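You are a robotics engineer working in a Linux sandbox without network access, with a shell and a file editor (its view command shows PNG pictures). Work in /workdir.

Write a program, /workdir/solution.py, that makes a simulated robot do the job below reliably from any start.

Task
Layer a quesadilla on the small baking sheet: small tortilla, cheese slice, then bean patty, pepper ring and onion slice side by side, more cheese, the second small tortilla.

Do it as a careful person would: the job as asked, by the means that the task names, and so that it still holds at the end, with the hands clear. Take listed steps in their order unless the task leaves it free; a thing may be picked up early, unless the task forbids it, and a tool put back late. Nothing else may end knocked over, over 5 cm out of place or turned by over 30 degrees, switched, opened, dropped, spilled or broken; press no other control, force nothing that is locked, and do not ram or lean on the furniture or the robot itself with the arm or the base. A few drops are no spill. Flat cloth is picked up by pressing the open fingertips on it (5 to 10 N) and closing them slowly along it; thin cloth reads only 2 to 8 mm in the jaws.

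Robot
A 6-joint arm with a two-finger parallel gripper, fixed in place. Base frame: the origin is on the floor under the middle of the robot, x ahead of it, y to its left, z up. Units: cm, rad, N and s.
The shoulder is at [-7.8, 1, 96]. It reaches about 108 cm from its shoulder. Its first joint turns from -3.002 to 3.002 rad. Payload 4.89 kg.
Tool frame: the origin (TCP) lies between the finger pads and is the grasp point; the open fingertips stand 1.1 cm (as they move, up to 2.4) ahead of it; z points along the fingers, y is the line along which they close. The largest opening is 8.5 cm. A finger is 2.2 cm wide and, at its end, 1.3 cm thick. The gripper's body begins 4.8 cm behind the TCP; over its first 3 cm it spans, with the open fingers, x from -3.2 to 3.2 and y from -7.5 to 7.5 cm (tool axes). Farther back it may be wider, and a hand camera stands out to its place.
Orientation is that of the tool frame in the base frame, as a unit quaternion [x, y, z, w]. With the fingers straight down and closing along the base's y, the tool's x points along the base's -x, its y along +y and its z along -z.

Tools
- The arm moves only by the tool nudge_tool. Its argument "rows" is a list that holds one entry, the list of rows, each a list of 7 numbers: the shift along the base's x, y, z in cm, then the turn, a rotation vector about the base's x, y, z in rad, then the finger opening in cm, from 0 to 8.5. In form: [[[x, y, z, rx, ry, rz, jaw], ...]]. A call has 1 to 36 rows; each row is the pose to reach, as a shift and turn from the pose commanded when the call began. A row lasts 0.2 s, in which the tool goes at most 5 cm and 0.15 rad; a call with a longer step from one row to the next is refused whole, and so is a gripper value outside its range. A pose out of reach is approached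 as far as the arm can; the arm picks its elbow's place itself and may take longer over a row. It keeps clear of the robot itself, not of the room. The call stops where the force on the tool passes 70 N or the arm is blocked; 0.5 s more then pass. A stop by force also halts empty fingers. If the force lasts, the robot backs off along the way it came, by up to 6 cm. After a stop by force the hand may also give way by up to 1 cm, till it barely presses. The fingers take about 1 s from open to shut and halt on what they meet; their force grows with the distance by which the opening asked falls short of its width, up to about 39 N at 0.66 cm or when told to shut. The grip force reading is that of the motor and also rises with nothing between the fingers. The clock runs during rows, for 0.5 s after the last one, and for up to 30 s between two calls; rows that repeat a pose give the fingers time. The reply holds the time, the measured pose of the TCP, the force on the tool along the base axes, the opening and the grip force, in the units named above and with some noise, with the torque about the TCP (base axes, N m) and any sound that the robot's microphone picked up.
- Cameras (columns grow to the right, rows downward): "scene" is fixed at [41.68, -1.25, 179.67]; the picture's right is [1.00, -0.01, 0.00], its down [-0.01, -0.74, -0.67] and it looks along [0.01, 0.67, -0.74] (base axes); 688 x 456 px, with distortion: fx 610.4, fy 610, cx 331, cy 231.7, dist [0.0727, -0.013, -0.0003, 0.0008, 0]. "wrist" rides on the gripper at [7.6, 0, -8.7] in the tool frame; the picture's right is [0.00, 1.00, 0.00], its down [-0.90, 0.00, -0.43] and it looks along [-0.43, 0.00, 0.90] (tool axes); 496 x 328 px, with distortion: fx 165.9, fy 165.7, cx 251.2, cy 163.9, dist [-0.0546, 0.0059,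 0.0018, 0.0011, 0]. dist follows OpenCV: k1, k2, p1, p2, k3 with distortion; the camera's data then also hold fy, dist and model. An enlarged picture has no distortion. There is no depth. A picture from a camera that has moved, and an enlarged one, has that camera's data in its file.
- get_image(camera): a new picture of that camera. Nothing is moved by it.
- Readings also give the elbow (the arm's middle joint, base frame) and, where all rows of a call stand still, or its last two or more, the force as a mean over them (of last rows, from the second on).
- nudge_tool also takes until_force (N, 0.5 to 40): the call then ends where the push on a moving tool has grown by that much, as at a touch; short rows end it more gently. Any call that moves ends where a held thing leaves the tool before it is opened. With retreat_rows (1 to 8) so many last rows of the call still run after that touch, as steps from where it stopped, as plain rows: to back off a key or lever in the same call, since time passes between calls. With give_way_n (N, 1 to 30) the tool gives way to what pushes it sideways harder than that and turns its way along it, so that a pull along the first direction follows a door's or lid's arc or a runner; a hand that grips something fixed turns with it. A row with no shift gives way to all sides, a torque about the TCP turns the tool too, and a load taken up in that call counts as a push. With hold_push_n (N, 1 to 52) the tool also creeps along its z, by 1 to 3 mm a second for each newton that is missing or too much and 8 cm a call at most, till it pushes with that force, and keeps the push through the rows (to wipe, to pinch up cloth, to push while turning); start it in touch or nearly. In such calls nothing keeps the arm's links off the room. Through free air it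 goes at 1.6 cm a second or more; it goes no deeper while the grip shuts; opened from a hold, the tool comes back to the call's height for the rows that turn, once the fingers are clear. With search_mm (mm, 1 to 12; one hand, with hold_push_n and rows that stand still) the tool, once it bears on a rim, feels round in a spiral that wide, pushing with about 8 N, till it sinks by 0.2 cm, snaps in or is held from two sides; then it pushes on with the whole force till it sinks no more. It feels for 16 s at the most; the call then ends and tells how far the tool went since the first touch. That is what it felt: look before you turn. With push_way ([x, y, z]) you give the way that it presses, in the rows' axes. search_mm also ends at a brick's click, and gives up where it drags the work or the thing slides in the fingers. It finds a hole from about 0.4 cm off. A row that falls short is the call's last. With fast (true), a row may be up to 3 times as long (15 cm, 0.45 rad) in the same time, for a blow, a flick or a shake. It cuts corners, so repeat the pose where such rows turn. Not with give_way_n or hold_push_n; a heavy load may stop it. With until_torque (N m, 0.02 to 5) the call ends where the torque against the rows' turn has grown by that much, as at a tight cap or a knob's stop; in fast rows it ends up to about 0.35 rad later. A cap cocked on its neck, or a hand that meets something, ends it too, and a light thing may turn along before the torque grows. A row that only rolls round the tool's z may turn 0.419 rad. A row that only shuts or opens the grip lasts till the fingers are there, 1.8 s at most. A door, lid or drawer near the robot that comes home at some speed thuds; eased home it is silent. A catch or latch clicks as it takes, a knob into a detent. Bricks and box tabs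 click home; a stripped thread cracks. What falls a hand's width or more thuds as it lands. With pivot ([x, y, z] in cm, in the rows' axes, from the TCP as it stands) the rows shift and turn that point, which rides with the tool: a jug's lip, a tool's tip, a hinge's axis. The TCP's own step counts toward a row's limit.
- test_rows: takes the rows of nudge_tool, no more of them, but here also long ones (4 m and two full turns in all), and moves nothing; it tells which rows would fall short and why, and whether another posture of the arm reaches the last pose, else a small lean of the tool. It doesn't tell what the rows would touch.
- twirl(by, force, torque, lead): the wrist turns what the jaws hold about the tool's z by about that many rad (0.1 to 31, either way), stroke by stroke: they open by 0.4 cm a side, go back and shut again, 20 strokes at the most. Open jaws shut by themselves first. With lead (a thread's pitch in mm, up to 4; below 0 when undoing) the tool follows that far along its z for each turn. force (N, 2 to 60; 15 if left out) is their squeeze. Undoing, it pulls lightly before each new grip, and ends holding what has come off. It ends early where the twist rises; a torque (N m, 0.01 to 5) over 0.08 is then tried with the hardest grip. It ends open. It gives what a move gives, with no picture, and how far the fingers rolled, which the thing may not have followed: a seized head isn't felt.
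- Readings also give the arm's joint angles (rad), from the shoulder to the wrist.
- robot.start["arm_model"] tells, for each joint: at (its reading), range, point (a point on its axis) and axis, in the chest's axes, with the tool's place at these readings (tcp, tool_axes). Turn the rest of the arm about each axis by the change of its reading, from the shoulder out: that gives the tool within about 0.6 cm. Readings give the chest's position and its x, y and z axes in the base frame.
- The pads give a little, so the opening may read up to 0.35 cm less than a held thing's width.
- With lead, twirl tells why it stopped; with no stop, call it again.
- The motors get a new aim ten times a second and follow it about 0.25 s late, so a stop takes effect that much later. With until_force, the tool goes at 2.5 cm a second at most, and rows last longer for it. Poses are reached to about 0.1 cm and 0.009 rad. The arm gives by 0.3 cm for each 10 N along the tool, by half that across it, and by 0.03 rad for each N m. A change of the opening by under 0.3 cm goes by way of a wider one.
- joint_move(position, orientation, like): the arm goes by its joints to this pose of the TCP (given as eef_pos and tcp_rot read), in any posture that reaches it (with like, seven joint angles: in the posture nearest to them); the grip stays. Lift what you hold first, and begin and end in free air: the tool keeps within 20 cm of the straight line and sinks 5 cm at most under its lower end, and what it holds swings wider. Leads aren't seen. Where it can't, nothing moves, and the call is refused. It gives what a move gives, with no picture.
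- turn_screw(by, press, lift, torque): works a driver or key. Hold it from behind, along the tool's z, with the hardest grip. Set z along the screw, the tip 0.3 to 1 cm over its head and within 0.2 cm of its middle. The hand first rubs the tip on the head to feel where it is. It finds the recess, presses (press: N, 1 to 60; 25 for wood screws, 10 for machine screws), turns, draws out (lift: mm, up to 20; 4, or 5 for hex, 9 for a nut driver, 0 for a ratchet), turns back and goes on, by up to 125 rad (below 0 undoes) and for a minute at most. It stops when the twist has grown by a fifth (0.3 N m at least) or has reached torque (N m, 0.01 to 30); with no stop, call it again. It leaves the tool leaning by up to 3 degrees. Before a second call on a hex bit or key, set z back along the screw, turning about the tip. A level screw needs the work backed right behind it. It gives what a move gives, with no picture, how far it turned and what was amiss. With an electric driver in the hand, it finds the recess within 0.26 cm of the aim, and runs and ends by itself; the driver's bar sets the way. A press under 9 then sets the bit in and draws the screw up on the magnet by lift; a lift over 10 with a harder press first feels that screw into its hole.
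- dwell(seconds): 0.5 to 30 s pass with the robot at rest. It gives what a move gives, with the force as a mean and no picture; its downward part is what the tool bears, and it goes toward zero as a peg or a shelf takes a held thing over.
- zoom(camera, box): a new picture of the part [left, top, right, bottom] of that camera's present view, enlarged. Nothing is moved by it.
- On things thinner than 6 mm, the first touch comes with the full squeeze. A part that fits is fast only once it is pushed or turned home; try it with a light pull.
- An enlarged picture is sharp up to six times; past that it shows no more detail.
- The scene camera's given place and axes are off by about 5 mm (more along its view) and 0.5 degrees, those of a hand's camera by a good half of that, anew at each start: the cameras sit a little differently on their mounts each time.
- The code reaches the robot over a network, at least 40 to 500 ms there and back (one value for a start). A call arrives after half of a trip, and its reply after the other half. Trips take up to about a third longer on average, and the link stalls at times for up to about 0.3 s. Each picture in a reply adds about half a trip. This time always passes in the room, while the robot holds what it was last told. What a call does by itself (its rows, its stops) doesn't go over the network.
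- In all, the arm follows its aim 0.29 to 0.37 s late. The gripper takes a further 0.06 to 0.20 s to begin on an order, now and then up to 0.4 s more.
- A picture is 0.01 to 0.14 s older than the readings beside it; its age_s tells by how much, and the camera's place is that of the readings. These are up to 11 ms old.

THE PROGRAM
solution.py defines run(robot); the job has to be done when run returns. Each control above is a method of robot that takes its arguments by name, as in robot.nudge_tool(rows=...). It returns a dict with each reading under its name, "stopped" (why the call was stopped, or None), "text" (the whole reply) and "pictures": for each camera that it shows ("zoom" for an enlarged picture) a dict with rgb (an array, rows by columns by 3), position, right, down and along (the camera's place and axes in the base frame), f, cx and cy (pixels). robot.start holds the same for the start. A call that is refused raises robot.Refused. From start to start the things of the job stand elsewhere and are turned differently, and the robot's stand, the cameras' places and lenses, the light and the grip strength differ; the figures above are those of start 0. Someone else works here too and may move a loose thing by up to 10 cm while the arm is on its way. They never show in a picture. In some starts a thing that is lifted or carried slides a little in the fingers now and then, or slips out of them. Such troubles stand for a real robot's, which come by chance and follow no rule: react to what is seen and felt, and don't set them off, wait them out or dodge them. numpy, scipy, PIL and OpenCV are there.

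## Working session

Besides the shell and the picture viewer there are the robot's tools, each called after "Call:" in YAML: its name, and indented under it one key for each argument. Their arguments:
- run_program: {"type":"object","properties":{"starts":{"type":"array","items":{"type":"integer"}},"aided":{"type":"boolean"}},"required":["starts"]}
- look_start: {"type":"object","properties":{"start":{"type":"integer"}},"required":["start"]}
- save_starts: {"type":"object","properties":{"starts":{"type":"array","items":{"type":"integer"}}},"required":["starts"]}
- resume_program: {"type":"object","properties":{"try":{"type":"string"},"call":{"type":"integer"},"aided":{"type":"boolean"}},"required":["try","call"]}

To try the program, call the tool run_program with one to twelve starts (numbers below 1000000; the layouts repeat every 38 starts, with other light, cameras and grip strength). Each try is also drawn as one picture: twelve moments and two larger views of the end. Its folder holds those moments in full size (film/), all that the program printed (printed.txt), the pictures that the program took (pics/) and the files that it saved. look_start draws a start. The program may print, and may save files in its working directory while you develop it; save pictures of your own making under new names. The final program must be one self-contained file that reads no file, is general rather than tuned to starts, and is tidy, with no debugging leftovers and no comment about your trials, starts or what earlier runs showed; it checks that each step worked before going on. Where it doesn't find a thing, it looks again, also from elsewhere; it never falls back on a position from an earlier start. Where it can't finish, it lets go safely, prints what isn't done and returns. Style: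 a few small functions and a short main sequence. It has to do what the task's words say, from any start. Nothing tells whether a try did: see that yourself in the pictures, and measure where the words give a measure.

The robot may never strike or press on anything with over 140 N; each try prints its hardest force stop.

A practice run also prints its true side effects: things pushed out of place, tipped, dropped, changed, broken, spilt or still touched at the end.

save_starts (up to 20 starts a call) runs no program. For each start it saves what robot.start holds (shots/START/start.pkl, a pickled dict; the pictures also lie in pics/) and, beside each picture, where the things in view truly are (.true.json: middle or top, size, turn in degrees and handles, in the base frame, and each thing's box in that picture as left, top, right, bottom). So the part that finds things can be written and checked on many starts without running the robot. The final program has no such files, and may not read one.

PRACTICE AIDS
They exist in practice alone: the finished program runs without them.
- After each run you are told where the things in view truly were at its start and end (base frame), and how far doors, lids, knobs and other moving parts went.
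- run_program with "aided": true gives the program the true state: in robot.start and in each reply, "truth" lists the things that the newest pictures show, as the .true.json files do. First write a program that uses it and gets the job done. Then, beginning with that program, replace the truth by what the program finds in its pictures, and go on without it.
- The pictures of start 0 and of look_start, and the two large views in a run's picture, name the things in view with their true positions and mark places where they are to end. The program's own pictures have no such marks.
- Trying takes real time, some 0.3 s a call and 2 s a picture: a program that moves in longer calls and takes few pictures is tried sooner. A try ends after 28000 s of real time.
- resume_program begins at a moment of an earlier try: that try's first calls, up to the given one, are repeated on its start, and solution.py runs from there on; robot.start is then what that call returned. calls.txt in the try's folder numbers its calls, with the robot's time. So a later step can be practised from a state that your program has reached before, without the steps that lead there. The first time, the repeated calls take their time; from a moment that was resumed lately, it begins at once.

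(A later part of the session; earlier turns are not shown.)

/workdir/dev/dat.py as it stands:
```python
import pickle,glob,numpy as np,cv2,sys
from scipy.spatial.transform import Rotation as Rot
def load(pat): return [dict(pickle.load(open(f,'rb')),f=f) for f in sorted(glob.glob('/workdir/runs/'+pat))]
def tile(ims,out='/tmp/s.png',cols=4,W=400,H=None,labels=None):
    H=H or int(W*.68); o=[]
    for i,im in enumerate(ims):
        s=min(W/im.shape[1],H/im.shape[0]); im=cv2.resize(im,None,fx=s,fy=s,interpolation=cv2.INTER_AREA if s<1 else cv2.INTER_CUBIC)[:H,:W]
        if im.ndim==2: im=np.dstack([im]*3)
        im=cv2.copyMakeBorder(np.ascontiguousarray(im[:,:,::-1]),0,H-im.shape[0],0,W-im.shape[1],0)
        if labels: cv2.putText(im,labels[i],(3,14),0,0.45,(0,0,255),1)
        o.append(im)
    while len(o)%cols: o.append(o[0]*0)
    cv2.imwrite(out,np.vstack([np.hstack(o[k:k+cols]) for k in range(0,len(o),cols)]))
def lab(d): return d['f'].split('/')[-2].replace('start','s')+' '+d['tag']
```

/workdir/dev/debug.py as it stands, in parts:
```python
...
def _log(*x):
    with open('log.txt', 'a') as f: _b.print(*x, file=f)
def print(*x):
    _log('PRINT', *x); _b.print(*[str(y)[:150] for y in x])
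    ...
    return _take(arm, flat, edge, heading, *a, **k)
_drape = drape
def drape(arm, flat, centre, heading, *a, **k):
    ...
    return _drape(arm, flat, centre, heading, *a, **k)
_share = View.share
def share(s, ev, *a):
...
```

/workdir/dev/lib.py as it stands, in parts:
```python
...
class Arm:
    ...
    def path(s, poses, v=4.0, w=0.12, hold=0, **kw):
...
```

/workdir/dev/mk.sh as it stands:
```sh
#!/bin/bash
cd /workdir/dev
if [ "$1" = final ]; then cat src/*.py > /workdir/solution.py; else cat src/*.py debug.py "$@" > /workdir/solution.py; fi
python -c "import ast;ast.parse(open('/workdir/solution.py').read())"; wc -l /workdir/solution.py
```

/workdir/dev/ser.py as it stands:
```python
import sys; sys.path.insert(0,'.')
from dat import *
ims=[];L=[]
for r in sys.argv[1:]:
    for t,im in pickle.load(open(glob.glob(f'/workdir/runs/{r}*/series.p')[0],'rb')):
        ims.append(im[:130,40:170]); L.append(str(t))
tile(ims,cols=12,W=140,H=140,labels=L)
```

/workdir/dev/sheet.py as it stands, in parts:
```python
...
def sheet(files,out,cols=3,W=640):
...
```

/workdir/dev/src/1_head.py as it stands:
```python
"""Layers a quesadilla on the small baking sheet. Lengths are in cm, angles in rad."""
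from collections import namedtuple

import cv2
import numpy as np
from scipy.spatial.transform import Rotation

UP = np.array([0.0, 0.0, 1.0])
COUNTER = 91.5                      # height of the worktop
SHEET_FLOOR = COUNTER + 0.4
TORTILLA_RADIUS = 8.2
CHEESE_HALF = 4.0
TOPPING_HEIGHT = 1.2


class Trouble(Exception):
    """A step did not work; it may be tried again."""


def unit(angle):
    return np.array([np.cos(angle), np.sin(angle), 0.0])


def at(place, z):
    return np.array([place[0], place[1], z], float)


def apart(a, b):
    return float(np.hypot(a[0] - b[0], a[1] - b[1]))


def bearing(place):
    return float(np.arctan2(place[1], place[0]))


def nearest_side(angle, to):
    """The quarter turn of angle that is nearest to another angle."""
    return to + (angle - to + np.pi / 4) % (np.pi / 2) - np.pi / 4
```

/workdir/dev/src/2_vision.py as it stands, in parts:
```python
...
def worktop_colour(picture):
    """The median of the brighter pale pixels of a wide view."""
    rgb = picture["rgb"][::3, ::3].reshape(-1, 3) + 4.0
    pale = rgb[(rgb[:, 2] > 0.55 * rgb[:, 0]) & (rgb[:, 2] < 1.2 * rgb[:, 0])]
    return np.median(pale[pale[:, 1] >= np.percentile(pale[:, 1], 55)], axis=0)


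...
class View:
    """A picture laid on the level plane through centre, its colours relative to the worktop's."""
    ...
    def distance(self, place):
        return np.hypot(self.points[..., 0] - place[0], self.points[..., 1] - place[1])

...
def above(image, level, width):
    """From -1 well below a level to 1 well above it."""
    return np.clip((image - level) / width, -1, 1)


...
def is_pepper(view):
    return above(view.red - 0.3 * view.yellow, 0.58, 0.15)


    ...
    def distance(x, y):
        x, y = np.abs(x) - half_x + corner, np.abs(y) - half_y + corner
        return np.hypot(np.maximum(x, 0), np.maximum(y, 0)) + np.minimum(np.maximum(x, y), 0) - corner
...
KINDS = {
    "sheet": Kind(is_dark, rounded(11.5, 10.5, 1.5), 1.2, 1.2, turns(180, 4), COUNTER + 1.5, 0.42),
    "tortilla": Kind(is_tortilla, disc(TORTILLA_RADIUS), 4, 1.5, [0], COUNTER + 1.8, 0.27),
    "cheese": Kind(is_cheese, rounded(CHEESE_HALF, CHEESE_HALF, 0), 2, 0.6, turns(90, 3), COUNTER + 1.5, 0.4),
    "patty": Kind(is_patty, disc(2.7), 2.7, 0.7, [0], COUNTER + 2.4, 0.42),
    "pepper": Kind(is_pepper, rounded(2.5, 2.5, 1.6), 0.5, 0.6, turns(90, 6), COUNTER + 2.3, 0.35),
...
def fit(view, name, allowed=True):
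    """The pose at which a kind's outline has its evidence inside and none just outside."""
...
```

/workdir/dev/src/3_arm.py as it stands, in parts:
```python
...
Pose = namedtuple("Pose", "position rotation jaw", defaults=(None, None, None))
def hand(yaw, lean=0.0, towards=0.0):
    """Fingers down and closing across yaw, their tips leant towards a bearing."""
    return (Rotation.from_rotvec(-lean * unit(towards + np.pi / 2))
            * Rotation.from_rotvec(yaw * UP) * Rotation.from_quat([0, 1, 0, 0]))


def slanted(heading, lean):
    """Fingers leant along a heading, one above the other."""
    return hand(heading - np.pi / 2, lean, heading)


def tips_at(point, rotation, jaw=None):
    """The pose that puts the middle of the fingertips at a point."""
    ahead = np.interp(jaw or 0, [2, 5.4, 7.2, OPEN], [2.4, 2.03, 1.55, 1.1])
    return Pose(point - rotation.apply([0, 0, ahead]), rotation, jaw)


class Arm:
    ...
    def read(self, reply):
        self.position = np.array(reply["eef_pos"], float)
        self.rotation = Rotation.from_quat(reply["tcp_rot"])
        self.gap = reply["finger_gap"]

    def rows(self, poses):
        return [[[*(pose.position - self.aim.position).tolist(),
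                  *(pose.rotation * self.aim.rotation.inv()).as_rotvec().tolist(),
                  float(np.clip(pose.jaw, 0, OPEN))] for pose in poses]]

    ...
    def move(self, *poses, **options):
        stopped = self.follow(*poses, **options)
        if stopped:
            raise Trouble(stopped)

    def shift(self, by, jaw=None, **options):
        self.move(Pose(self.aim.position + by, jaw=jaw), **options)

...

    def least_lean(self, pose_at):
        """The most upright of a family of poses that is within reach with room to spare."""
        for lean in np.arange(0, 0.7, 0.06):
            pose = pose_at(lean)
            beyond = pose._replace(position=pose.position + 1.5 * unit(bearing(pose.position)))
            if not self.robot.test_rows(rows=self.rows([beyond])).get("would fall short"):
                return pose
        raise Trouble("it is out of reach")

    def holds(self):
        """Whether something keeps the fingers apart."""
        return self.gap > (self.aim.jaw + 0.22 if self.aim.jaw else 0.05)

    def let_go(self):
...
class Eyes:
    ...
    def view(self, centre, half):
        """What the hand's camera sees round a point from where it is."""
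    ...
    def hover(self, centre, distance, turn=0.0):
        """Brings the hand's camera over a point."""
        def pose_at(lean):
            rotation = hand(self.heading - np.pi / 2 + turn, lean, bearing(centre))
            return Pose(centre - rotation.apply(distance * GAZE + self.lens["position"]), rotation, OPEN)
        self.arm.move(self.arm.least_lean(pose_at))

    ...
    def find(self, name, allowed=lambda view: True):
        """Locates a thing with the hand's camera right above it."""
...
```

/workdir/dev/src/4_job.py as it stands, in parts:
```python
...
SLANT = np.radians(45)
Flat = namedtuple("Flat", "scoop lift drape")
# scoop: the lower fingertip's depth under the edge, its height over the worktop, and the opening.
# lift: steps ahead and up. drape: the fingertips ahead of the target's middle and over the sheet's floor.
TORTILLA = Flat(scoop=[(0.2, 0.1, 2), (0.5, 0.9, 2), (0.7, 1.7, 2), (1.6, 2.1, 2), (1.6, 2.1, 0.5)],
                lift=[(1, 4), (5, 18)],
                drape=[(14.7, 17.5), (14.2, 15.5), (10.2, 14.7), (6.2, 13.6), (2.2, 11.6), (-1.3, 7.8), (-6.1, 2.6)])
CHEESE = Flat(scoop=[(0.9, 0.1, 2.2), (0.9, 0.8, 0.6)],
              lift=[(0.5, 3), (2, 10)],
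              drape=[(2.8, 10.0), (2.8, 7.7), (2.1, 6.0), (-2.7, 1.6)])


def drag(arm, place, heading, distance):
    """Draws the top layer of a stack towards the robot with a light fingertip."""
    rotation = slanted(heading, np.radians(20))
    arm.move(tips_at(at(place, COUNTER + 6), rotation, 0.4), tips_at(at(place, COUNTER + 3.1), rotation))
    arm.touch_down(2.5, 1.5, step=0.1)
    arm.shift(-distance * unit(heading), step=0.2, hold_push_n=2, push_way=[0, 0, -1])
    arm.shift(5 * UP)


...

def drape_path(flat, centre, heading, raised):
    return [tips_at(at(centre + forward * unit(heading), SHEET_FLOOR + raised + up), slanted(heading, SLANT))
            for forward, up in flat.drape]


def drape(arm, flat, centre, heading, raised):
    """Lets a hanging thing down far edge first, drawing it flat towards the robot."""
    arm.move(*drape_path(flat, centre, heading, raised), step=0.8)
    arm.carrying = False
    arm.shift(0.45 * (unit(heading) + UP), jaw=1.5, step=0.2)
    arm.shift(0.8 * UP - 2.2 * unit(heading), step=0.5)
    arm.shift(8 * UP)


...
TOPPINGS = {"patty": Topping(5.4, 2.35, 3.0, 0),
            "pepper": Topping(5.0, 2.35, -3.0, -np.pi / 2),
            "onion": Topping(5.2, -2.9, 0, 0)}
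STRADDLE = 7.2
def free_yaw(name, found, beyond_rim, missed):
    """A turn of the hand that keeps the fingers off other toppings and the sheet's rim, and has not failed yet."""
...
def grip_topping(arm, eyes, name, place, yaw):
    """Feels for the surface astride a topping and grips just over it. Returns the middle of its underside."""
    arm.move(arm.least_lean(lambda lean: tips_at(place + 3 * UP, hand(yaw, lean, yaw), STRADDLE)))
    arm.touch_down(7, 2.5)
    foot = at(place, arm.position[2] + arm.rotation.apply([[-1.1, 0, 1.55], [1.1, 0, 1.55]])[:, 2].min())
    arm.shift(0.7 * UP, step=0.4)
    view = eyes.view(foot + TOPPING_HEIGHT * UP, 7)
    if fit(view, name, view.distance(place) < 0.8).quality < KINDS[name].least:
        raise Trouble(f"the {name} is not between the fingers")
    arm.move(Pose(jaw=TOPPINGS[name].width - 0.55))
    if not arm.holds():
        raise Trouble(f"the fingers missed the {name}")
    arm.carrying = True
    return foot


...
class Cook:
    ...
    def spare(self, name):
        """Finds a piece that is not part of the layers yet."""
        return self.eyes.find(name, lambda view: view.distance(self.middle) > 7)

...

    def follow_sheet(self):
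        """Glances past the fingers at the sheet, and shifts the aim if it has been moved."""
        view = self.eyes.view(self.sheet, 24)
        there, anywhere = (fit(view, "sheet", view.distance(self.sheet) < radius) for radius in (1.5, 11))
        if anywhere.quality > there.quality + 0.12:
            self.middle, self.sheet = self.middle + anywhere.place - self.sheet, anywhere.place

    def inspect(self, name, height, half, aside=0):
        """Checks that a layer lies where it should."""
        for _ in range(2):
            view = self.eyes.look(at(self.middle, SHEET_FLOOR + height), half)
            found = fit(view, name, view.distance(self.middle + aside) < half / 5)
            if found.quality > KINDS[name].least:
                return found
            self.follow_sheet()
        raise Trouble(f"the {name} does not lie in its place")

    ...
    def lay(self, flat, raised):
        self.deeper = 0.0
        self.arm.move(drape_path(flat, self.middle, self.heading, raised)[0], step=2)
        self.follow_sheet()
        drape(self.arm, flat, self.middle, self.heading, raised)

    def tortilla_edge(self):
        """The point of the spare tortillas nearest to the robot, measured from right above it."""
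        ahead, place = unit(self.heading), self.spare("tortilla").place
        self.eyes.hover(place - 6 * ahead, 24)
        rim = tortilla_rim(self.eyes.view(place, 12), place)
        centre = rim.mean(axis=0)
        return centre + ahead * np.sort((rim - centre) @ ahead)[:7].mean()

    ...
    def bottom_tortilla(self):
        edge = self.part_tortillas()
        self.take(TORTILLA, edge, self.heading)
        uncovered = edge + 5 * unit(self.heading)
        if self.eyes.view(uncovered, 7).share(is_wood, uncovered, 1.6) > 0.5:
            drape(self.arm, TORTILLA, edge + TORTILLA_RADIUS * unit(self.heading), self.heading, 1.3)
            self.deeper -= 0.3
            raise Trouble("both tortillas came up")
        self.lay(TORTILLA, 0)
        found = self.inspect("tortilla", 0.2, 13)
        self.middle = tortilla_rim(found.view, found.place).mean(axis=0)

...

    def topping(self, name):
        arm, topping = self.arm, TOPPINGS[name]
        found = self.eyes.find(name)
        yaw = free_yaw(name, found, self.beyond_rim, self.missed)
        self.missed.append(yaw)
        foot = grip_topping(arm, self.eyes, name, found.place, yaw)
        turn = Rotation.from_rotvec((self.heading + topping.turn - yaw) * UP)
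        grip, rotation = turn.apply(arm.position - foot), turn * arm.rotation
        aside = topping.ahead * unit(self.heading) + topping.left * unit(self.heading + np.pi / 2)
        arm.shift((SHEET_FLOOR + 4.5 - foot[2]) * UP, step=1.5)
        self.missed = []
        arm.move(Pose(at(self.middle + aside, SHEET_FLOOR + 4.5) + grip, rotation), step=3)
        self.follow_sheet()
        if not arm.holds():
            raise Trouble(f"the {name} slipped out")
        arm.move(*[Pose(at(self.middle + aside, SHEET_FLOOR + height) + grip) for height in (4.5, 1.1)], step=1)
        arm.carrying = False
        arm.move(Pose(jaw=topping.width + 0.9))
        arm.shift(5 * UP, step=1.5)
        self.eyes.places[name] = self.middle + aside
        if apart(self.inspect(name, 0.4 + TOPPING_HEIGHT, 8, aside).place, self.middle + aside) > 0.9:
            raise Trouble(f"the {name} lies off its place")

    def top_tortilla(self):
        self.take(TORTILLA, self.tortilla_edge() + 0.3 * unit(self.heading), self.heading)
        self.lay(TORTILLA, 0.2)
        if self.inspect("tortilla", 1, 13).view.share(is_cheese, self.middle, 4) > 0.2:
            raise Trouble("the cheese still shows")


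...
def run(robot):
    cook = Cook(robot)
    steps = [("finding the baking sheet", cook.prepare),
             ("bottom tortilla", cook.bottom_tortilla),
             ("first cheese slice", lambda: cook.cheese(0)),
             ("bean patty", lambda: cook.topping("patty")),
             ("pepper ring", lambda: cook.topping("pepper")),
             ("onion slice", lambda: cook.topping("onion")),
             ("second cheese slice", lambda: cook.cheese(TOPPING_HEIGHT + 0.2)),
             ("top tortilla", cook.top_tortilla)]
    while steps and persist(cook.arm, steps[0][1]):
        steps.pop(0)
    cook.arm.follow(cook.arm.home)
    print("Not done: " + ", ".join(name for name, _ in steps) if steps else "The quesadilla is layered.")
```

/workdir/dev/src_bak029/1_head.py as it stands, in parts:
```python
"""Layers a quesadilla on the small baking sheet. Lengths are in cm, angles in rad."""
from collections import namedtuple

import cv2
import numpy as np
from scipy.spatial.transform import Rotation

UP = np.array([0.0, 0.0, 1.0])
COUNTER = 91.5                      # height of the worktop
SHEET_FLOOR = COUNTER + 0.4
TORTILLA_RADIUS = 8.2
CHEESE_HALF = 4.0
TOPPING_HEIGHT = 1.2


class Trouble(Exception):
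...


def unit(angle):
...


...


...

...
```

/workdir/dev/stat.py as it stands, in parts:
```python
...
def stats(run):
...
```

Call:
resume_program:
  try: "032_start76"
  call: 45

```text
start 76: the program ran to its end; ended at 252 s after 93 calls; force stops 0; side effects: q tortilla is still touched; picture: runs/039_start76/film.png
truly, at the start (base frame, cm): small tortilla middle [28.0, 89.1, 93.3]; small tortilla middle [28.2, 89.6, 93.5]; cheese slice middle [53.0, 50.7, 93.0]; cheese slice middle [60.6, 44.8, 93.0]; red pepper ring middle [60.3, 62.5, 93.5], turned -18.0 degrees; onion slice middle [61.9, 54.2, 93.5], turned -38.0 degrees; black bean patty middle [70.3, 54.7, 93.5], turned -38.0 degrees; small baking sheet middle [42.6, 68.8, 92.3], turned -48.0 degrees
truly, at the end (base frame, cm): small tortilla middle [28.0, 89.0, 93.3]; small tortilla middle [40.8, 69.0, 92.5]; cheese slice middle [53.0, 50.7, 93.0]; cheese slice middle [60.6, 44.8, 93.0]; red pepper ring middle [60.3, 62.5, 93.5], turned -18.0 degrees; onion slice middle [61.9, 54.2, 93.5], turned -38.0 degrees; black bean patty middle [70.3, 54.7, 93.5], turned -38.0 degrees; small baking sheet middle [42.6, 68.8, 92.3], turned -48.0 degrees; chopping board middle [61.1, 53.3, 92.2], turned -38.0 degrees; turner middle [72.3, 72.3, 92.5], turned -45.0 degrees; serving plate middle [54.3, 103.8, 92.7], turned -45.0 degrees; cereal bowl middle [72.1, 89.8, 94.9], turned -45.0 degrees
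lean 0.3
```

```bash
cd /workdir/dev; python ser.py 039
```

```text
(no output)
```

View /tmp/s.png

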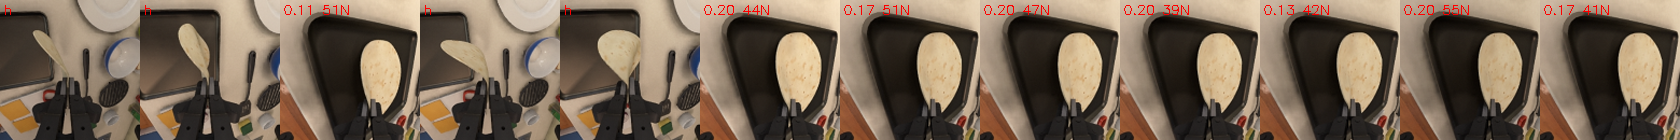

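```bash
cd /workdir/dev; grep -v AIM ../runs/032_start75/log.txt | cut -c1-130 | sed -n '/v35 grip/,/v38 grip/p' | grep -v free_yaw; python - <<'E'
import sys,re; sys.path.insert(0,'.')
from dat import *
exec(open('src/1_head.py').read()+open('src/2_vision.py').read())
ims=[];L=[]
for n in (32,34,36,37,39):
    d=pickle.load(open(f'/workdir/runs/032_start75/v{n:03d}.pkl','rb')); ims.append(d['pic']['rgb']); L.append(f'v{n} '+d['tag'][:20])
tile(ims,cols=5,W=330,H=230,labels=L)
def p2(view): return above(view.red - 0.6 * view.yellow, 0.42, 0.15)
old=KINDS['pepper']; new=old._replace(evidence=p2)
R=[]
D=[d for d in load('03[02]_start*1/v*.pkl')+load('029_start47/v*.pkl') if 'find<topping' in d['tag']]
D=[d for d in D if '032_start71' not in d['f'] or int(d['f'][-7:-4])<33]
for d in D:
    v=View(d['pic'],d['white'],d['centre'],d['half']); q=[]
    for k in (old,new):
        KINDS['pepper']=k; f=fit(v,'pepper',v.distance(d['centre'])<2.5); q.append(round(f.quality,2))
    R.append(tuple(q))
print(sorted(R))
E
```

```text
  FIT v35 grip_topping<grip_topping<topping< onion [73.73 36.07 94.1 ] 0 q 0.65 
#139 grip_topping<grip_topping<topping< t 272.3 [73.93, 36.01, 95.24] F [0.4, -0.5, 0.1] gap 4.94 10.2  
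#140 topping<_run_code<_run_module_as_m t 274.0 [74.01, 35.96, 98.67] F [1.1, -0.7, 0.5] gap 4.94 10.0  
#141 topping<_run_code<_run_module_as_m t 275.9 [65.15, 43.08, 98.73] F [0.1, 0.4, -0.3] gap 4.94 10.3  
#142 topping<_run_code<_run_module_as_m t 277.6 [65.17, 43.06, 98.74] F [0.0, -0.1, -0.6] gap 6.99 0.0  
#143 topping<_run_code<_run_module_as_m t 278.9 [65.17, 43.06, 98.74] F [0.8, 0.2, 0.2] gap 6.99 0.0  
#144 topping<_run_code<_run_module_as_m t 280.8 [65.17, 43.06, 98.74] F [0.3, -0.2, 0.9] gap 4.7 0.0  
PRINT Trouble: dropped
#145 let_go<_run_code<_run_module_as_ma t 282.5 [65.14, 43.05, 99.27] F [0.7, -1.0, -0.5] gap 6.29 0.0  
#146 let_go<_run_code<_run_module_as_ma t 284.4 [65.1, 43.05, 102.24] F [-0.1, -0.1, 0.8] gap 6.29 0.0  
#147 let_go<_run_code<_run_module_as_ma t 285.6 [65.04, 43.09, 103.39] F [0.7, 0.3, 0.2] gap 6.29 0.1  
#149 hover<look<find<topping<_run_code< t 289.5 [77.26, 32.79, 109.2] F [-1.4, -0.4, -0.7] gap 8.5 0.0  
  FIT v36 find<topping<_run_code<_run_module onion [64.36 43.2  94.1 ] 0 q 0.4 
#152 hover<look<find<topping<_run_code< t 292.1 [67.98, 40.02, 109.24] F [-0.2, 0.7, 0.1] gap 8.5 0.0  
  FIT v37 find<topping<_run_code<_run_module onion [64.48 43.2  94.1 ] 0 q 0.92 
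#155 grip_topping<grip_topping<topping< t 294.9 [64.61, 43.02, 98.34] F [-0.1, 0.3, -0.4] gap 7.23 0.1  
#156 touch_down<grip_topping<grip_toppi t 300.7 [64.45, 43.23, 94.43] F [-0.2, 0.3, -0.3] gap 7.23 0.9 stopped in row 25: the forc
#157 grip_topping<grip_topping<topping< t 302.2 [64.42, 43.22, 95.13] F [0.3, 0.2, -0.1] gap 7.23 0.1  
  FIT v38 grip_topping<grip_topping<topping< onion [64.61 43.32 94.08] 0 q 0.77 
[(0.0, 0.0), (0.0, 0.0), (0.0, 0.0), (0.0, 0.0), (0.0, 0.0), (0.0, 0.0), (0.0, 0.0), (0.0, 0.0), (0.0, 0.0), (0.0, 0.0), (0.0, 0.0), (0.0, 0.0), (0.0, 0.01), (0.0, 0.01), (0.0, 0.01), (0.0, 0.01), (0.0, 0.02), (0.01, 0.03), (0.01, 0.04), (0.01, 0.14), (0.12, 0.12), (0.13, 0.14), (0.23, 0.53), (0.24, 0.58), (0.8, 0.83), (0.84, 0.86), (0.87, 0.89), (0.89, 0.88), (0.89, 0.89), (0.9, 0.88), (0.9, 0.91), (0.91, 0.89)]
```

View /tmp/s.png

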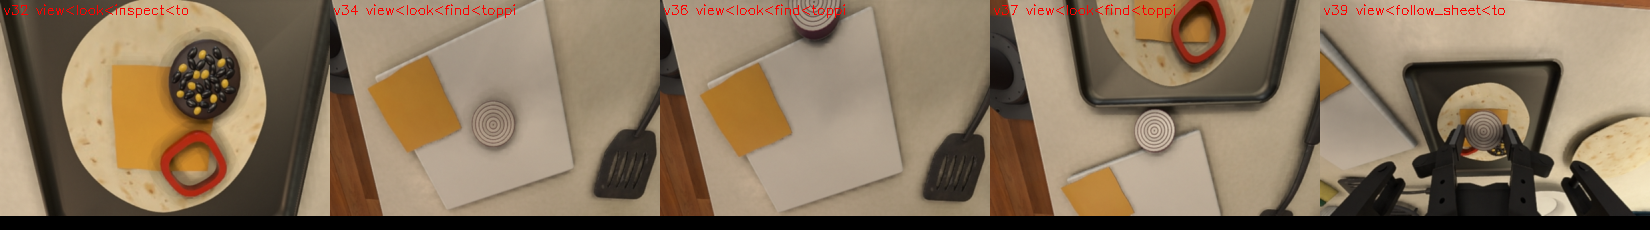

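```bash
cd /workdir/dev; python - <<'E'
p='src/2_vision.py'; s=open(p).read()
s=s.replace("return above(view.red - 0.3 * view.yellow, 0.58, 0.15)","return above(view.red - 0.6 * view.yellow, 0.42, 0.15)")
open(p,'w').write(s)

p='src/3_arm.py'; s=open(p).read()
old=s[s.index('    def least_lean'):s.index('    def holds')]
new='''    def least_lean(self, pose_at):
        """The smallest lean at which a pose is within reach with room to spare."""
        for lean in np.arange(0, 0.8, 0.06):
            pose = pose_at(lean)
            beyond = pose._replace(position=pose.position + 1.5 * unit(bearing(pose.position)))
            if not self.robot.test_rows(rows=self.rows([beyond])).get("would fall short"):
                return lean
        raise Trouble("it is out of reach")

    def reach(self, pose_at):
        self.move(pose_at(self.least_lean(pose_at)))

'''
s=s.replace(old,new).replace("self.arm.move(self.arm.least_lean(pose_at))","self.arm.reach(pose_at)")
open(p,'w').write(s)

p='src/4_job.py'; s=open(p).read()
s=s.replace("arm.move(arm.least_lean(lambda lean: tips_at(place + 3 * UP, hand(yaw, lean, yaw), STRADDLE)))","arm.reach(lambda lean: tips_at(place + 3 * UP, hand(yaw, lean, yaw), STRADDLE))")
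old=s[s.index('# scoop: the lower'):s.index('def drag(')]
new='''# scoop: the lower fingertip's depth under the edge, its height over the worktop, and the opening.
# lift: steps ahead and up.
# drape: the fingertips ahead of the target's middle and over the sheet's floor, and their lean.
TORTILLA = Flat(scoop=[(0.2, 0.1, 2), (0.5, 0.9, 2), (0.7, 1.7, 2), (1.6, 2.1, 2), (1.6, 2.1, 0.5)],
                lift=[(1, 4), (5, 18)],
                drape=[(13, 17.5, 0), (11.8, 15.3, 0), (8.5, 14.2, 0), (5.2, 12.8, 0), (2.2, 10.7, 0.15),
                       (-1.3, 7.5, 0.45), (-6.1, 2.6, SLANT)])
CHEESE = Flat(scoop=[(0.9, 0.1, 2.2), (0.9, 0.8, 0.6)],
              lift=[(0.5, 3), (2, 10)],
              drape=[(2.8, 10.0, SLANT), (2.8, 7.7, SLANT), (2.1, 6.0, SLANT), (-2.7, 1.6, SLANT)])


'''
s=s.replace(old,new)
old=s[s.index('def drape_path'):s.index('    arm.carrying = False\n    arm.shift(0.45')]
new='''def drape_path(arm, flat, centre, heading, raised):
    """Poses that lay a hanging thing on a place. The more upright the fingers, the less its sides curl."""
    def pose(least, forward, up, lean):
        tips = at(centre + forward * unit(heading), SHEET_FLOOR + raised + up)
        return tips_at(tips, slanted(heading, max(lean, least)), 0)

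    least = arm.least_lean(lambda lean: pose(lean, *flat.drape[0]))
    return [pose(least, *row) for row in flat.drape]


def drape(arm, path, heading):
    """Lets a hanging thing down far edge first, drawing it flat towards the robot."""
    arm.move(*path, step=0.8)
'''
s=s.replace(old,new)
old=s[s.index('    def follow_sheet'):s.index('    def inspect')]
new='''    def follow_sheet(self):
        """Glances past the fingers at the sheet. Returns how far it has been moved, and shifts the aim with it."""
        view = self.eyes.view(self.sheet, 24)
        there, anywhere = (fit(view, "sheet", view.distance(self.sheet) < radius) for radius in (1.5, 11))
        moved = (anywhere.place - self.sheet) * (anywhere.quality > there.quality + 0.12)
        self.sheet, self.middle = self.sheet + moved, self.middle + moved
        return moved

'''
s=s.replace(old,new)
old=s[s.index('        self.arm.move(drape_path('):s.index('    def tortilla_edge')]
new='''        path = drape_path(self.arm, flat, self.middle, self.heading, raised)
        self.arm.move(path[0], step=2)
        moved = self.follow_sheet()
        drape(self.arm, [pose._replace(position=pose.position + moved) for pose in path], self.heading)

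'''
s=s.replace(old,new)
s=s.replace('''            drape(self.arm, TORTILLA, edge + TORTILLA_RADIUS * unit(self.heading), self.heading, 1.3)
''','''            board = edge + TORTILLA_RADIUS * unit(self.heading)
            drape(self.arm, drape_path(self.arm, TORTILLA, board, self.heading, 1.3), self.heading)
''')
old=s[s.index('    def topping(self'):s.index('    def top_tortilla')]
new='''    def aside(self, name):
        """Where a topping belongs, from the middle of the layers."""
        return TOPPINGS[name].ahead * unit(self.heading) + TOPPINGS[name].left * unit(self.heading + np.pi / 2)

    def off_place(self, name):
        """How far from its place on the cheese a topping lies."""
        found = self.inspect(name, 0.4 + TOPPING_HEIGHT, 8, self.aside(name))
        return apart(found.place, self.middle + self.aside(name))

    def topping(self, name):
        arm, found = self.arm, self.eyes.find(name)
        yaw = free_yaw(name, found, self.beyond_rim, self.missed)
        self.missed.append(yaw)
        foot = grip_topping(arm, self.eyes, name, found.place, yaw)
        turn = Rotation.from_rotvec((self.heading + TOPPINGS[name].turn - yaw) * UP)
        offset, rotation = self.aside(name) + turn.apply(arm.position - foot), turn * arm.rotation
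        arm.shift((SHEET_FLOOR + 4.5 - foot[2]) * UP, step=1.5)
        self.missed = []
        arm.move(Pose(at(self.middle, SHEET_FLOOR + 4.5) + offset, rotation), step=3)
        self.follow_sheet()
        if not arm.holds():
            raise Trouble(f"the {name} slipped out")
        arm.move(*[Pose(at(self.middle, SHEET_FLOOR + height) + offset) for height in (4.5, 1.1)], step=1)
        arm.carrying = False
        arm.move(Pose(jaw=max(TOPPINGS[name].width, arm.gap - 0.2) + 0.9))
        arm.shift(5 * UP, step=1.5)
        self.eyes.places[name] = self.middle + self.aside(name)
        if self.off_place(name) > 0.9:
            raise Trouble(f"the {name} lies off its place")

    def side_by_side(self):
        """Puts back any topping that has been pushed out of its place."""
        for name in TOPPINGS:
            try:
                self.off_place(name)
            except Trouble:
                self.topping(name)
                raise

'''
s=s.replace(old,new)
s=s.replace('''             ("second cheese slice"''','''             ("toppings side by side", cook.side_by_side),
             ("second cheese slice"''')
open(p,'w').write(s)

p='debug.py'; s=open(p).read()
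old=s[s.index('_drape = drape'):s.index('_share =')]
new='''_dp = drape_path
def drape_path(arm, flat, centre, heading, *a, **k):
    r = _dp(arm, flat, centre, heading, *a, **k)
    _log('  DRAPE', *np.round(centre, 2), round(heading, 3), round(np.arccos(-r[0].rotation.apply(UP)[2]), 2)); return r
'''
s=s.replace(old,new); open(p,'w').write(s)
E
./mk.sh; python - <<'E'
import pickle,glob,json
exec(open('src/1_head.py').read()+open('src/2_vision.py').read())
new=is_pepper
def old(view): return above(view.red - 0.3 * view.yellow, 0.58, 0.15)
out=[]
for s in list(range(1000,1024)):
    st=pickle.load(open(f'/workdir/shots/{s}/start.pkl','rb')); pic=st['pictures']['scene']
    T=json.load(open(glob.glob(f'/workdir/shots/{s}/pics/*scene.true.json')[0])); T=T if isinstance(T,list) else T['things']
    sh=[t['centre'] for t in T if 'baking' in t['name']]; pe=[t['centre'] for t in T if 'pepper ring' in t['name']]
    if not sh or not pe: continue
    c=at(sh[0],93.8); v=View(pic,worktop_colour(pic),c,50); al=(v.distance(c)<45)&(v.distance((0,0))<102); r=[]
    for ev in (old,new):
        KINDS['pepper']=KINDS['pepper']._replace(evidence=ev); f=fit(v,'pepper',al); r+=[round(f.quality,2),round(apart(f.place,pe[0]))]
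    out.append(tuple(r))
print(out)
E
```

```text
756 /workdir/solution.py
[(0.8, 1, 0.86, 1), (0.77, 1, 0.72, 1), (0.69, 1, 0.64, 1), (0.37, 1, 0.74, 1), (0.74, 1, 0.67, 1), (0.49, 0, 0.67, 0), (0.75, 1, 0.86, 1), (0.73, 2, 0.73, 2), (0.74, 0, 0.63, 0), (0.88, 1, 0.89, 1), (0.67, 2, 0.69, 2), (0.48, 1, 0.65, 1), (0.79, 1, 0.72, 1), (0.36, 0, 0.51, 0), (0.69, 1, 0.62, 1), (0.67, 1, 0.75, 1), (0.72, 2, 0.74, 2), (0.69, 0, 0.63, 0), (0.77, 0, 0.72, 1), (0.88, 0, 0.86, 0), (0.55, 0, 0.79, 0), (0.43, 1, 0.68, 1), (0.52, 1, 0.77, 1), (0.59, 1, 0.66, 1)]
```

Call:
run_program:
  starts: [76,103,78,79,80,81,82,83,84,85]

```text
start 76: the program ran to its end; ended at 314 s after 216 calls; force stops 0; side effects: none; picture: runs/040_start76/film.png
truly, at the start (base frame, cm): small tortilla middle [28.0, 89.1, 93.3]; small tortilla middle [28.2, 89.6, 93.5]; cheese slice middle [53.0, 50.7, 93.0]; cheese slice middle [60.6, 44.8, 93.0]; red pepper ring middle [60.3, 62.5, 93.5], turned -18.0 degrees; onion slice middle [61.9, 54.2, 93.5], turned -38.0 degrees; black bean patty middle [70.3, 54.7, 93.5], turned -38.0 degrees; small baking sheet middle [42.6, 68.8, 92.3], turned -48.0 degrees
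truly, at the end (base frame, cm): small tortilla middle [40.7, 67.6, 93.2]; small tortilla middle [41.0, 68.7, 92.0]; small baking sheet middle [42.6, 68.8, 92.3], turned -48.0 degrees
Trouble: the fingers missed the onion
The quesadilla is layered.

start 103: the program ran to its end; ended at 395 s after 221 calls; force stops 0; side effects: none; picture: runs/040_start103/film.png
truly, at the start (base frame, cm): small tortilla middle [37.5, 85.4, 93.3]; small tortilla middle [38.0, 85.8, 93.5]; cheese slice middle [59.6, 45.4, 93.0]; cheese slice middle [67.5, 39.9, 93.0]; red pepper ring middle [66.2, 57.6, 93.5], turned -15.0 degrees; onion slice middle [68.2, 49.4, 93.5], turned -35.0 degrees; black bean patty middle [76.5, 50.4, 93.5], turned -35.0 degrees; small baking sheet middle [49.7, 67.8, 92.3], turned -46.0 degrees
truly, at the end (base frame, cm): small tortilla middle [50.3, 67.7, 93.3]; small tortilla middle [49.9, 67.7, 92.0]; small baking sheet middle [49.7, 67.8, 92.3], turned -46.0 degrees
truly, parts that move: narrow cupboard drawer slides from 0 (shut) to 475 (open) mm: 0 at the start, 0 to 0 on the way, 0 at the end; right wide cupboard door turns from 0 (shut) to 108 (open) degrees: 0 at the start, 0 to 0 on the way, 0 at the end
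The quesadilla is layered.

start 78: the program ran to its end; ended at 688 s after 578 calls; force stops 0; side effects: none; picture: runs/040_start78/film.png
truly, at the start (base frame, cm): small tortilla middle [29.3, 66.7, 93.3]; small tortilla middle [29.8, 67.0, 93.5]; cheese slice middle [55.8, 37.5, 93.0]; cheese slice middle [59.6, 28.7, 93.0]; red pepper ring middle [67.8, 44.4, 93.5], turned -46.0 degrees; onion slice middle [65.2, 36.4, 93.5], turned -66.0 degrees; black bean patty middle [72.8, 32.8, 93.5], turned -66.0 degrees; small baking sheet middle [46.8, 53.6, 92.3], turned -45.0 degrees; round board middle [29.5, 66.8, 92.4], turned -68.0 degrees
truly, at the end (base frame, cm): small tortilla middle [29.3, 66.7, 93.3]; small tortilla middle [29.8, 67.0, 93.5]; cheese slice middle [55.8, 37.5, 93.0]; cheese slice middle [59.6, 28.7, 93.0]; red pepper ring middle [67.8, 44.4, 93.5], turned -46.0 degrees; onion slice middle [65.2, 36.4, 93.5], turned -66.0 degrees; black bean patty middle [72.8, 32.8, 93.5], turned -66.0 degrees; small baking sheet middle [46.8, 53.6, 92.3], turned -45.0 degrees; round board middle [29.5, 66.8, 92.4], turned -68.0 degrees
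truly, parts that move: narrow cupboard drawer slides from 0 (shut) to 475 (open) mm: 0 at the start, 0 to 0 on the way, 0 at the end; blender pulse key slides from 0 (shut) to 2 (open) mm: -0 at the start, -0 to -0 on the way, -0 at the end; blender power key slides from 0 (shut) to 2 (open) mm: -0 at the start, -0 to -0 on the way, -0 at the end
Trouble: the cheese is nowhere to be seen
Trouble: the cheese is nowhere to be seen
Trouble: the cheese is nowhere to be seen
Trouble: the cheese is nowhere to be seen
Trouble: the cheese is nowhere to be seen
Trouble: the cheese is nowhere to be seen
Not done: finding the baking sheet, bottom tortilla, first cheese slice, bean patty, pepper ring, onion slice, toppings side by side, second cheese sl

start 79: the program ran to its end; ended at 326 s after 179 calls; force stops 0; side effects: none; picture: runs/040_start79/film.png
truly, at the start (base frame, cm): small tortilla middle [24.5, 77.9, 93.3]; small tortilla middle [24.8, 78.4, 93.5]; cheese slice middle [45.7, 35.9, 93.0]; cheese slice middle [53.1, 29.8, 93.0]; red pepper ring middle [53.2, 47.5, 93.5], turned -19.0 degrees; onion slice middle [54.5, 39.2, 93.5], turned -39.0 degrees; black bean patty middle [63.0, 39.6, 93.5], turned -39.0 degrees; small baking sheet middle [36.1, 58.3, 92.3], turned -52.0 degrees; chopping board middle [53.8, 38.3, 92.2], turned -39.0 degrees
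truly, at the end (base frame, cm): small tortilla middle [35.5, 59.3, 93.3]; small tortilla middle [35.5, 58.4, 92.0]; small baking sheet middle [36.1, 58.3, 92.3], turned -52.0 degrees; chopping board middle [54.0, 38.5, 92.2], turned -39.0 degrees
truly, parts that move: narrow cupboard drawer slides from 0 (shut) to 475 (open) mm: 0 at the start, 0 to 0 on the way, 0 at the end; right wide cupboard door turns from 0 (shut) to 108 (open) degrees: 0 at the start, 0 to 0 on the way, 0 at the end
solution.py:743: RuntimeWarning: invalid value encountered in arccos
  _log('  DRAPE', *np.round(centre, 2), round(heading, 3), round(np.arccos(-r[0].rotation.apply(UP)[2]), 2)); return r
The quesadilla is layered.

start 80: the program ran to its end; ended at 316 s after 201 calls; force stops 0; side effects: none; picture: runs/040_start80/film.png
truly, at the start (base frame, cm): small tortilla middle [23.3, 76.4, 93.3]; small tortilla middle [23.6, 76.9, 93.5]; cheese slice middle [48.7, 41.8, 93.0]; cheese slice middle [56.4, 36.1, 93.0]; red pepper ring middle [55.6, 53.8, 93.5], turned -16.0 degrees; onion slice middle [57.4, 45.6, 93.5], turned -36.0 degrees; black bean patty middle [65.8, 46.3, 93.5], turned -36.0 degrees; small baking sheet middle [39.8, 62.8, 92.3], turned -51.0 degrees
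truly, at the end (base frame, cm): small tortilla middle [40.3, 62.6, 93.3]; small tortilla middle [39.7, 62.3, 92.0]; small baking sheet middle [39.8, 62.8, 92.3], turned -51.0 degrees
The quesadilla is layered.

start 81: the program ran to its end; ended at 311 s after 202 calls; force stops 0; side effects: none; picture: runs/040_start81/film.png
truly, at the start (base frame, cm): small tortilla middle [40.2, 73.0, 93.3]; small tortilla middle [40.7, 73.4, 93.5]; cheese slice middle [68.1, 31.6, 93.0]; cheese slice middle [76.6, 27.2, 93.0]; red pepper ring middle [73.0, 44.5, 93.5], turned -7.0 degrees; onion slice middle [76.1, 36.7, 93.5], turned -27.0 degrees; black bean patty middle [84.2, 38.8, 93.5], turned -27.0 degrees; small baking sheet middle [54.2, 55.1, 92.3], turned -45.0 degrees; chopping board middle [75.5, 35.6, 92.2], turned -27.0 degrees
truly, at the end (base frame, cm): small tortilla middle [53.7, 55.5, 93.3]; small tortilla middle [53.4, 55.5, 92.0]; small baking sheet middle [54.2, 55.1, 92.3], turned -45.0 degrees; chopping board middle [75.6, 35.9, 92.2], turned -27.0 degrees
truly, parts that move: right wide cupboard door turns from 0 (shut) to 108 (open) degrees: 0 at the start, 0 to 0 on the way, 0 at the end
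The quesadilla is layered.

start 82: the program ran to its end; ended at 294 s after 204 calls; force stops 0; side effects: none; picture: runs/040_start82/film.png
truly, at the start (base frame, cm): small tortilla middle [35.0, 72.8, 93.3]; small tortilla middle [35.3, 73.3, 93.5]; cheese slice middle [59.6, 41.9, 93.0]; cheese slice middle [66.5, 35.1, 93.0]; red pepper ring middle [68.3, 52.7, 93.5], turned -25.0 degrees; onion slice middle [68.8, 44.3, 93.5], turned -45.0 degrees; black bean patty middle [77.2, 43.9, 93.5], turned -45.0 degrees; small baking sheet middle [49.4, 56.1, 92.3], turned -45.0 degrees
truly, at the end (base frame, cm): small tortilla middle [49.6, 56.5, 93.3]; small tortilla middle [49.3, 56.0, 92.0]; small baking sheet middle [49.4, 56.1, 92.3], turned -45.0 degrees
truly, parts that move: left wide cupboard door turns from 0 (shut) to 108 (open) degrees: 0 at the start, 0 to 0 on the way, 0 at the end; right wide cupboard door turns from 0 (shut) to 108 (open) degrees: 0 at the start, 0 to 0 on the way, 0 at the end
The quesadilla is layered.

start 83: the program ran to its end; ended at 340 s after 191 calls; force stops 0; side effects: none; picture: runs/040_start83/film.png
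truly, at the start (base frame, cm): small tortilla middle [23.3, 76.1, 93.3]; small tortilla middle [23.8, 76.4, 93.5]; cheese slice middle [48.2, 40.8, 93.0]; cheese slice middle [54.2, 33.3, 93.0]; red pepper ring middle [58.0, 50.6, 93.5], turned -31.0 degrees; onion slice middle [57.6, 42.2, 93.5], turned -51.0 degrees; black bean patty middle [65.9, 40.8, 93.5], turned -51.0 degrees; small baking sheet middle [37.4, 59.7, 92.3], turned -42.0 degrees; chopping board middle [56.6, 41.4, 92.2], turned -51.0 degrees
truly, at the end (base frame, cm): small tortilla middle [38.6, 59.3, 93.3]; small tortilla middle [37.5, 59.6, 92.0]; small baking sheet middle [37.4, 59.7, 92.3], turned -42.0 degrees; chopping board middle [56.9, 41.6, 92.2], turned -52.0 degrees
The quesadilla is layered.

start 84: the program ran to its end; ended at 331 s after 219 calls; force stops 0; side effects: none; picture: runs/040_start84/film.png
truly, at the start (base frame, cm): small tortilla middle [32.8, 86.1, 93.3]; small tortilla middle [33.3, 86.5, 93.5]; cheese slice middle [58.5, 51.7, 93.0]; cheese slice middle [62.0, 42.8, 93.0]; red pepper ring middle [70.8, 58.1, 93.5], turned -49.0 degrees; onion slice middle [67.9, 50.2, 93.5], turned -69.0 degrees; black bean patty middle [75.4, 46.4, 93.5], turned -69.0 degrees; small baking sheet middle [48.6, 68.2, 92.3], turned -47.0 degrees
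truly, at the end (base frame, cm): small tortilla middle [47.6, 66.6, 93.3]; small tortilla middle [48.3, 67.3, 92.0]; small baking sheet middle [48.6, 68.2, 92.3], turned -47.0 degrees
The quesadilla is layered.

start 85: the program ran to its end; ended at 374 s after 179 calls; force stops 0; side effects: none; picture: runs/040_start85/film.png
truly, at the start (base frame, cm): small tortilla middle [20.3, 70.3, 93.3]; small tortilla middle [20.9, 70.4, 93.5]; cheese slice middle [51.8, 35.4, 93.0]; cheese slice middle [57.8, 27.9, 93.0]; red pepper ring middle [61.7, 45.1, 93.5], turned -32.0 degrees; onion slice middle [61.2, 36.7, 93.5], turned -52.0 degrees; black bean patty middle [69.5, 35.2, 93.5], turned -52.0 degrees; small baking sheet middle [40.7, 51.8, 92.3], turned -47.0 degrees; chopping board middle [60.3, 36.0, 92.2], turned -52.0 degrees
truly, at the end (base frame, cm): small tortilla middle [40.1, 51.8, 93.3]; small tortilla middle [40.3, 51.3, 92.0]; small baking sheet middle [40.7, 51.8, 92.3], turned -47.0 degrees; chopping board middle [60.4, 36.0, 92.2], turned -52.0 degrees
The quesadilla is layered.
```

```bash
cd /workdir/dev; grep FIT ../runs/040_start78/log.txt | head -9 | cut -c1-120; grep -v AIM ../runs/040_start76/log.txt | cut -c1-130 | grep -B6 -A12 "missed the onion" | grep -v "free_yaw\|let_go"; python - <<'E'
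import sys,re; sys.path.insert(0,'.')
from dat import *
exec(open('src/1_head.py').read()+open('src/2_vision.py').read())
exec(open('stat.py').read()); A,F,Q=stats('040*')
ims=[];L=[]
D=load('040_start78/v00*.pkl')[:4]
for d in D:
    ims.append(d['pic']['rgb']); L.append(d['f'][-8:-4]+d['tag'][:20])
d=D[1]; v=View(d['pic'],d['white'],d['centre'],d['half']); m=v.distance(d['centre'])<2; print(d['white'],[np.round(np.percentile(x[m],[5,50,95]),2) for x in (v.light,v.red,v.yellow)], d['pic']['rgb'][d['pic']['rgb'].shape[0]//2,d['pic']['rgb'].shape[1]//2])
for f in sorted(glob.glob('/workdir/runs/040_start78/pics/*wrist.png'))[:2]: ims.append(cv2.imread(f)[:,:,::-1]); L.append(f[-14:])
tile(ims,cols=6,W=300,H=210,labels=L)
E
```

```text
  FIT v1 overview<guesses<find<prepare<_run sheet [47.08 51.97 93.  ] 136 q 0.51 
  FIT v2 find<prepare<_run_code<_run_module sheet [46.21 53.84 93.  ] 44 q 0.61 
  FIT v3 overview<guesses<find<calibrate<pr cheese [60.08 28.84 93.  ] 21 q 0.9 
  FIT v4 find<calibrate<prepare<_run_code<_ cheese [55.83 20.72 93.  ] 33 q 0.27 
  FIT v5 find<calibrate<prepare<_run_code<_ cheese [53.08 13.84 93.  ] 36 q 0.35 
  FIT v6 find<calibrate<prepare<_run_code<_ cheese [51.83  6.59 93.  ] 30 q 0.31 
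  FIT v7 find<calibrate<prepare<_run_code<_ cheese [34.96 65.59 93.  ] 45 q 0.13 
  FIT v8 overview<guesses<find<calibrate<pr cheese [60.08 28.84 93.  ] 21 q 0.9 
  FIT v9 find<calibrate<prepare<_run_code<_ cheese [54.96 21.22 93.  ] 45 q 0.24 
#126 reach<grip_topping<topping<_run_co t 179.4 [61.93, 54.32, 98.6] F [0.2, 0.3, 0.1] gap 7.32 0.1  
#127 touch_down<grip_topping<topping<_r t 184.8 [61.99, 54.32, 94.42] F [-0.1, 0.0, -0.2] gap 7.32 0.4 stopped in row 24: the forc
#128 grip_topping<topping<_run_code<_ru t 185.9 [61.98, 54.35, 95.11] F [0.6, -0.4, 0.1] gap 7.32 0.0  
  FIT v30 grip_topping<topping<_run_code<_ru onion [62.2  54.62 94.06] 0 q 0.64 
#130 grip_topping<topping<_run_code<_ru t 187.5 [61.98, 54.35, 95.14] F [-0.2, -0.3, 0.6] gap 4.83 10.5  
PRINT Trouble: the fingers missed the onion
#135 reach<hover<look<find<topping<_run t 194.9 [65.02, 50.53, 109.26] F [0.5, 0.3, -1.0] gap 8.39 0.1  
  FIT v31 find<topping<_run_code<_run_module onion [61.95 54.37 94.1 ] 0 q 0.82 
#138 reach<grip_topping<topping<_run_co t 199.0 [61.96, 54.38, 98.62] F [-0.3, 0.3, -0.4] gap 7.2 0.1  
#139 touch_down<grip_topping<topping<_r t 204.3 [61.91, 54.35, 94.46] F [-0.6, -0.4, -0.1] gap 7.2 0.2 stopped in row 24: the forc
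#140 grip_topping<topping<_run_code<_ru t 205.4 [61.91, 54.35, 95.12] F [0.0, 1.0, -0.5] gap 7.2 0.0  
  FIT v32 grip_topping<topping<_run_code<_ru onion [62.2  54.5  94.11] 0 q 0.76 
#142 grip_topping<topping<_run_code<_ru t 207.2 [61.91, 54.35, 95.16] F [0.9, -0.8, 0.9] gap 4.99 9.4  
040_start103 1 out1.01 tor(0.1,-0.3) che(0.1,-0.3) pat(2.4,2.7) pep(2.4,-3.3) oni(-3.0,-0.4) pat(2.4,2.7) pep(2.3,-3.2) oni(-3.0,-0.4) che(0.2,0.0) out0.0 tor(-0.2,0.2) dq 0
040_start76 1 out0.89 tor(-1.4,0.8) che(0.0,-0.2) pat(2.3,2.8) pep(2.4,-3.2) [Trouble: the fingers missed the onion] oni(-2.9,-0.2) pat(2.3,2.8) pep(2.4,-3.2) oni(-2.9,-0.2) F6@#172scoop<scoop< F12@#175lay<cheese<_ che(-1.5,-0.0) out0.0 tor(1.4,0.1) dq 0
040_start78 0 [Trouble: the cheese is nowhere to be seen] [Trouble: the cheese is nowhere to be seen] [Trouble: the cheese is nowhere to be seen] [Trouble: the cheese is nowhere to be seen] [Trouble: the cheese is nowhere to be seen] [Trouble: the cheese is nowhere to be seen] [Not done: finding the baking sheet, bottom tortilla, first cheese slice, bean patty,] dq 0
040_start79 1 out0.78 tor(-0.4,0.5) che(0.2,-0.2) pat(2.6,2.9) pep(2.5,-3.1) oni(-2.8,-0.1) pat(2.6,2.9) pep(2.5,-3.1) oni(-2.8,-0.1) che(0.0,-0.2) out-0.0 tor(0.0,0.6) dq 0
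040_start80 1 out0.69 tor(-0.4,-0.3) che(-0.2,-0.0) pat(2.1,2.9) pep(2.3,-3.1) oni(-3.2,-0.1) pat(2.1,2.9) pep(2.3,-3.1) oni(-3.2,-0.1) che(0.3,-0.1) out-0.19 tor(0.1,0.1) dq 0
040_start81 1 out0.99 tor(-0.3,0.4) che(-0.1,-0.1) pat(2.4,2.9) pep(2.4,-3.1) oni(-3.1,-0.1) pat(2.4,2.7) pep(2.4,-3.1) oni(-3.1,-0.1) che(0.0,-0.2) out0.1 tor(0.1,0.3) dq 0.01
040_start82 1 out0.76 tor(-0.2,-0.0) che(-0.0,0.2) pat(2.2,3.0) pep(2.2,-2.8) oni(-3.1,-0.1) pat(2.2,2.9) pep(2.2,-2.8) oni(-3.1,-0.1) che(0.1,-0.1) out-0.0 tor(0.1,-0.1) dq 0.02
040_start83 1 out0.98 tor(-0.3,-0.1) che(0.1,-0.3) pat(2.4,2.6) pep(2.7,-3.4) oni(-2.7,-0.2) pat(2.4,2.6) pep(2.7,-3.4) oni(-2.7,-0.2) che(0.2,-0.2) out-0.02 tor(-0.2,0.4) dq 0
040_start84 1 out0.9 tor(-0.9,-0.4) che(-0.1,-0.1) pat(2.3,2.5) pep(2.3,-3.2) oni(-3.2,-0.2) pat(2.3,2.5) pep(2.3,-3.2) oni(-3.2,-0.2) F6@#178lay<cheese<_ che(-1.2,-0.2) out0.03 tor(1.0,0.3) dq 0
040_start85 1 out0.87 tor(-0.5,-0.0) che(0.0,0.0) pat(2.4,2.9) pep(2.2,-2.8) oni(-2.9,0.0) pat(2.3,2.8) pep(2.2,-2.8) oni(-2.9,0.0) che(0.0,-0.2) out0.03 tor(0.2,0.5) dq 0
[259. 259. 259.] [array([-0.01,  0.  ,  0.  ]), array([-0.,  0.,  0.]), array([0.54, 0.62, 0.7 ])] [254 253 111]
```

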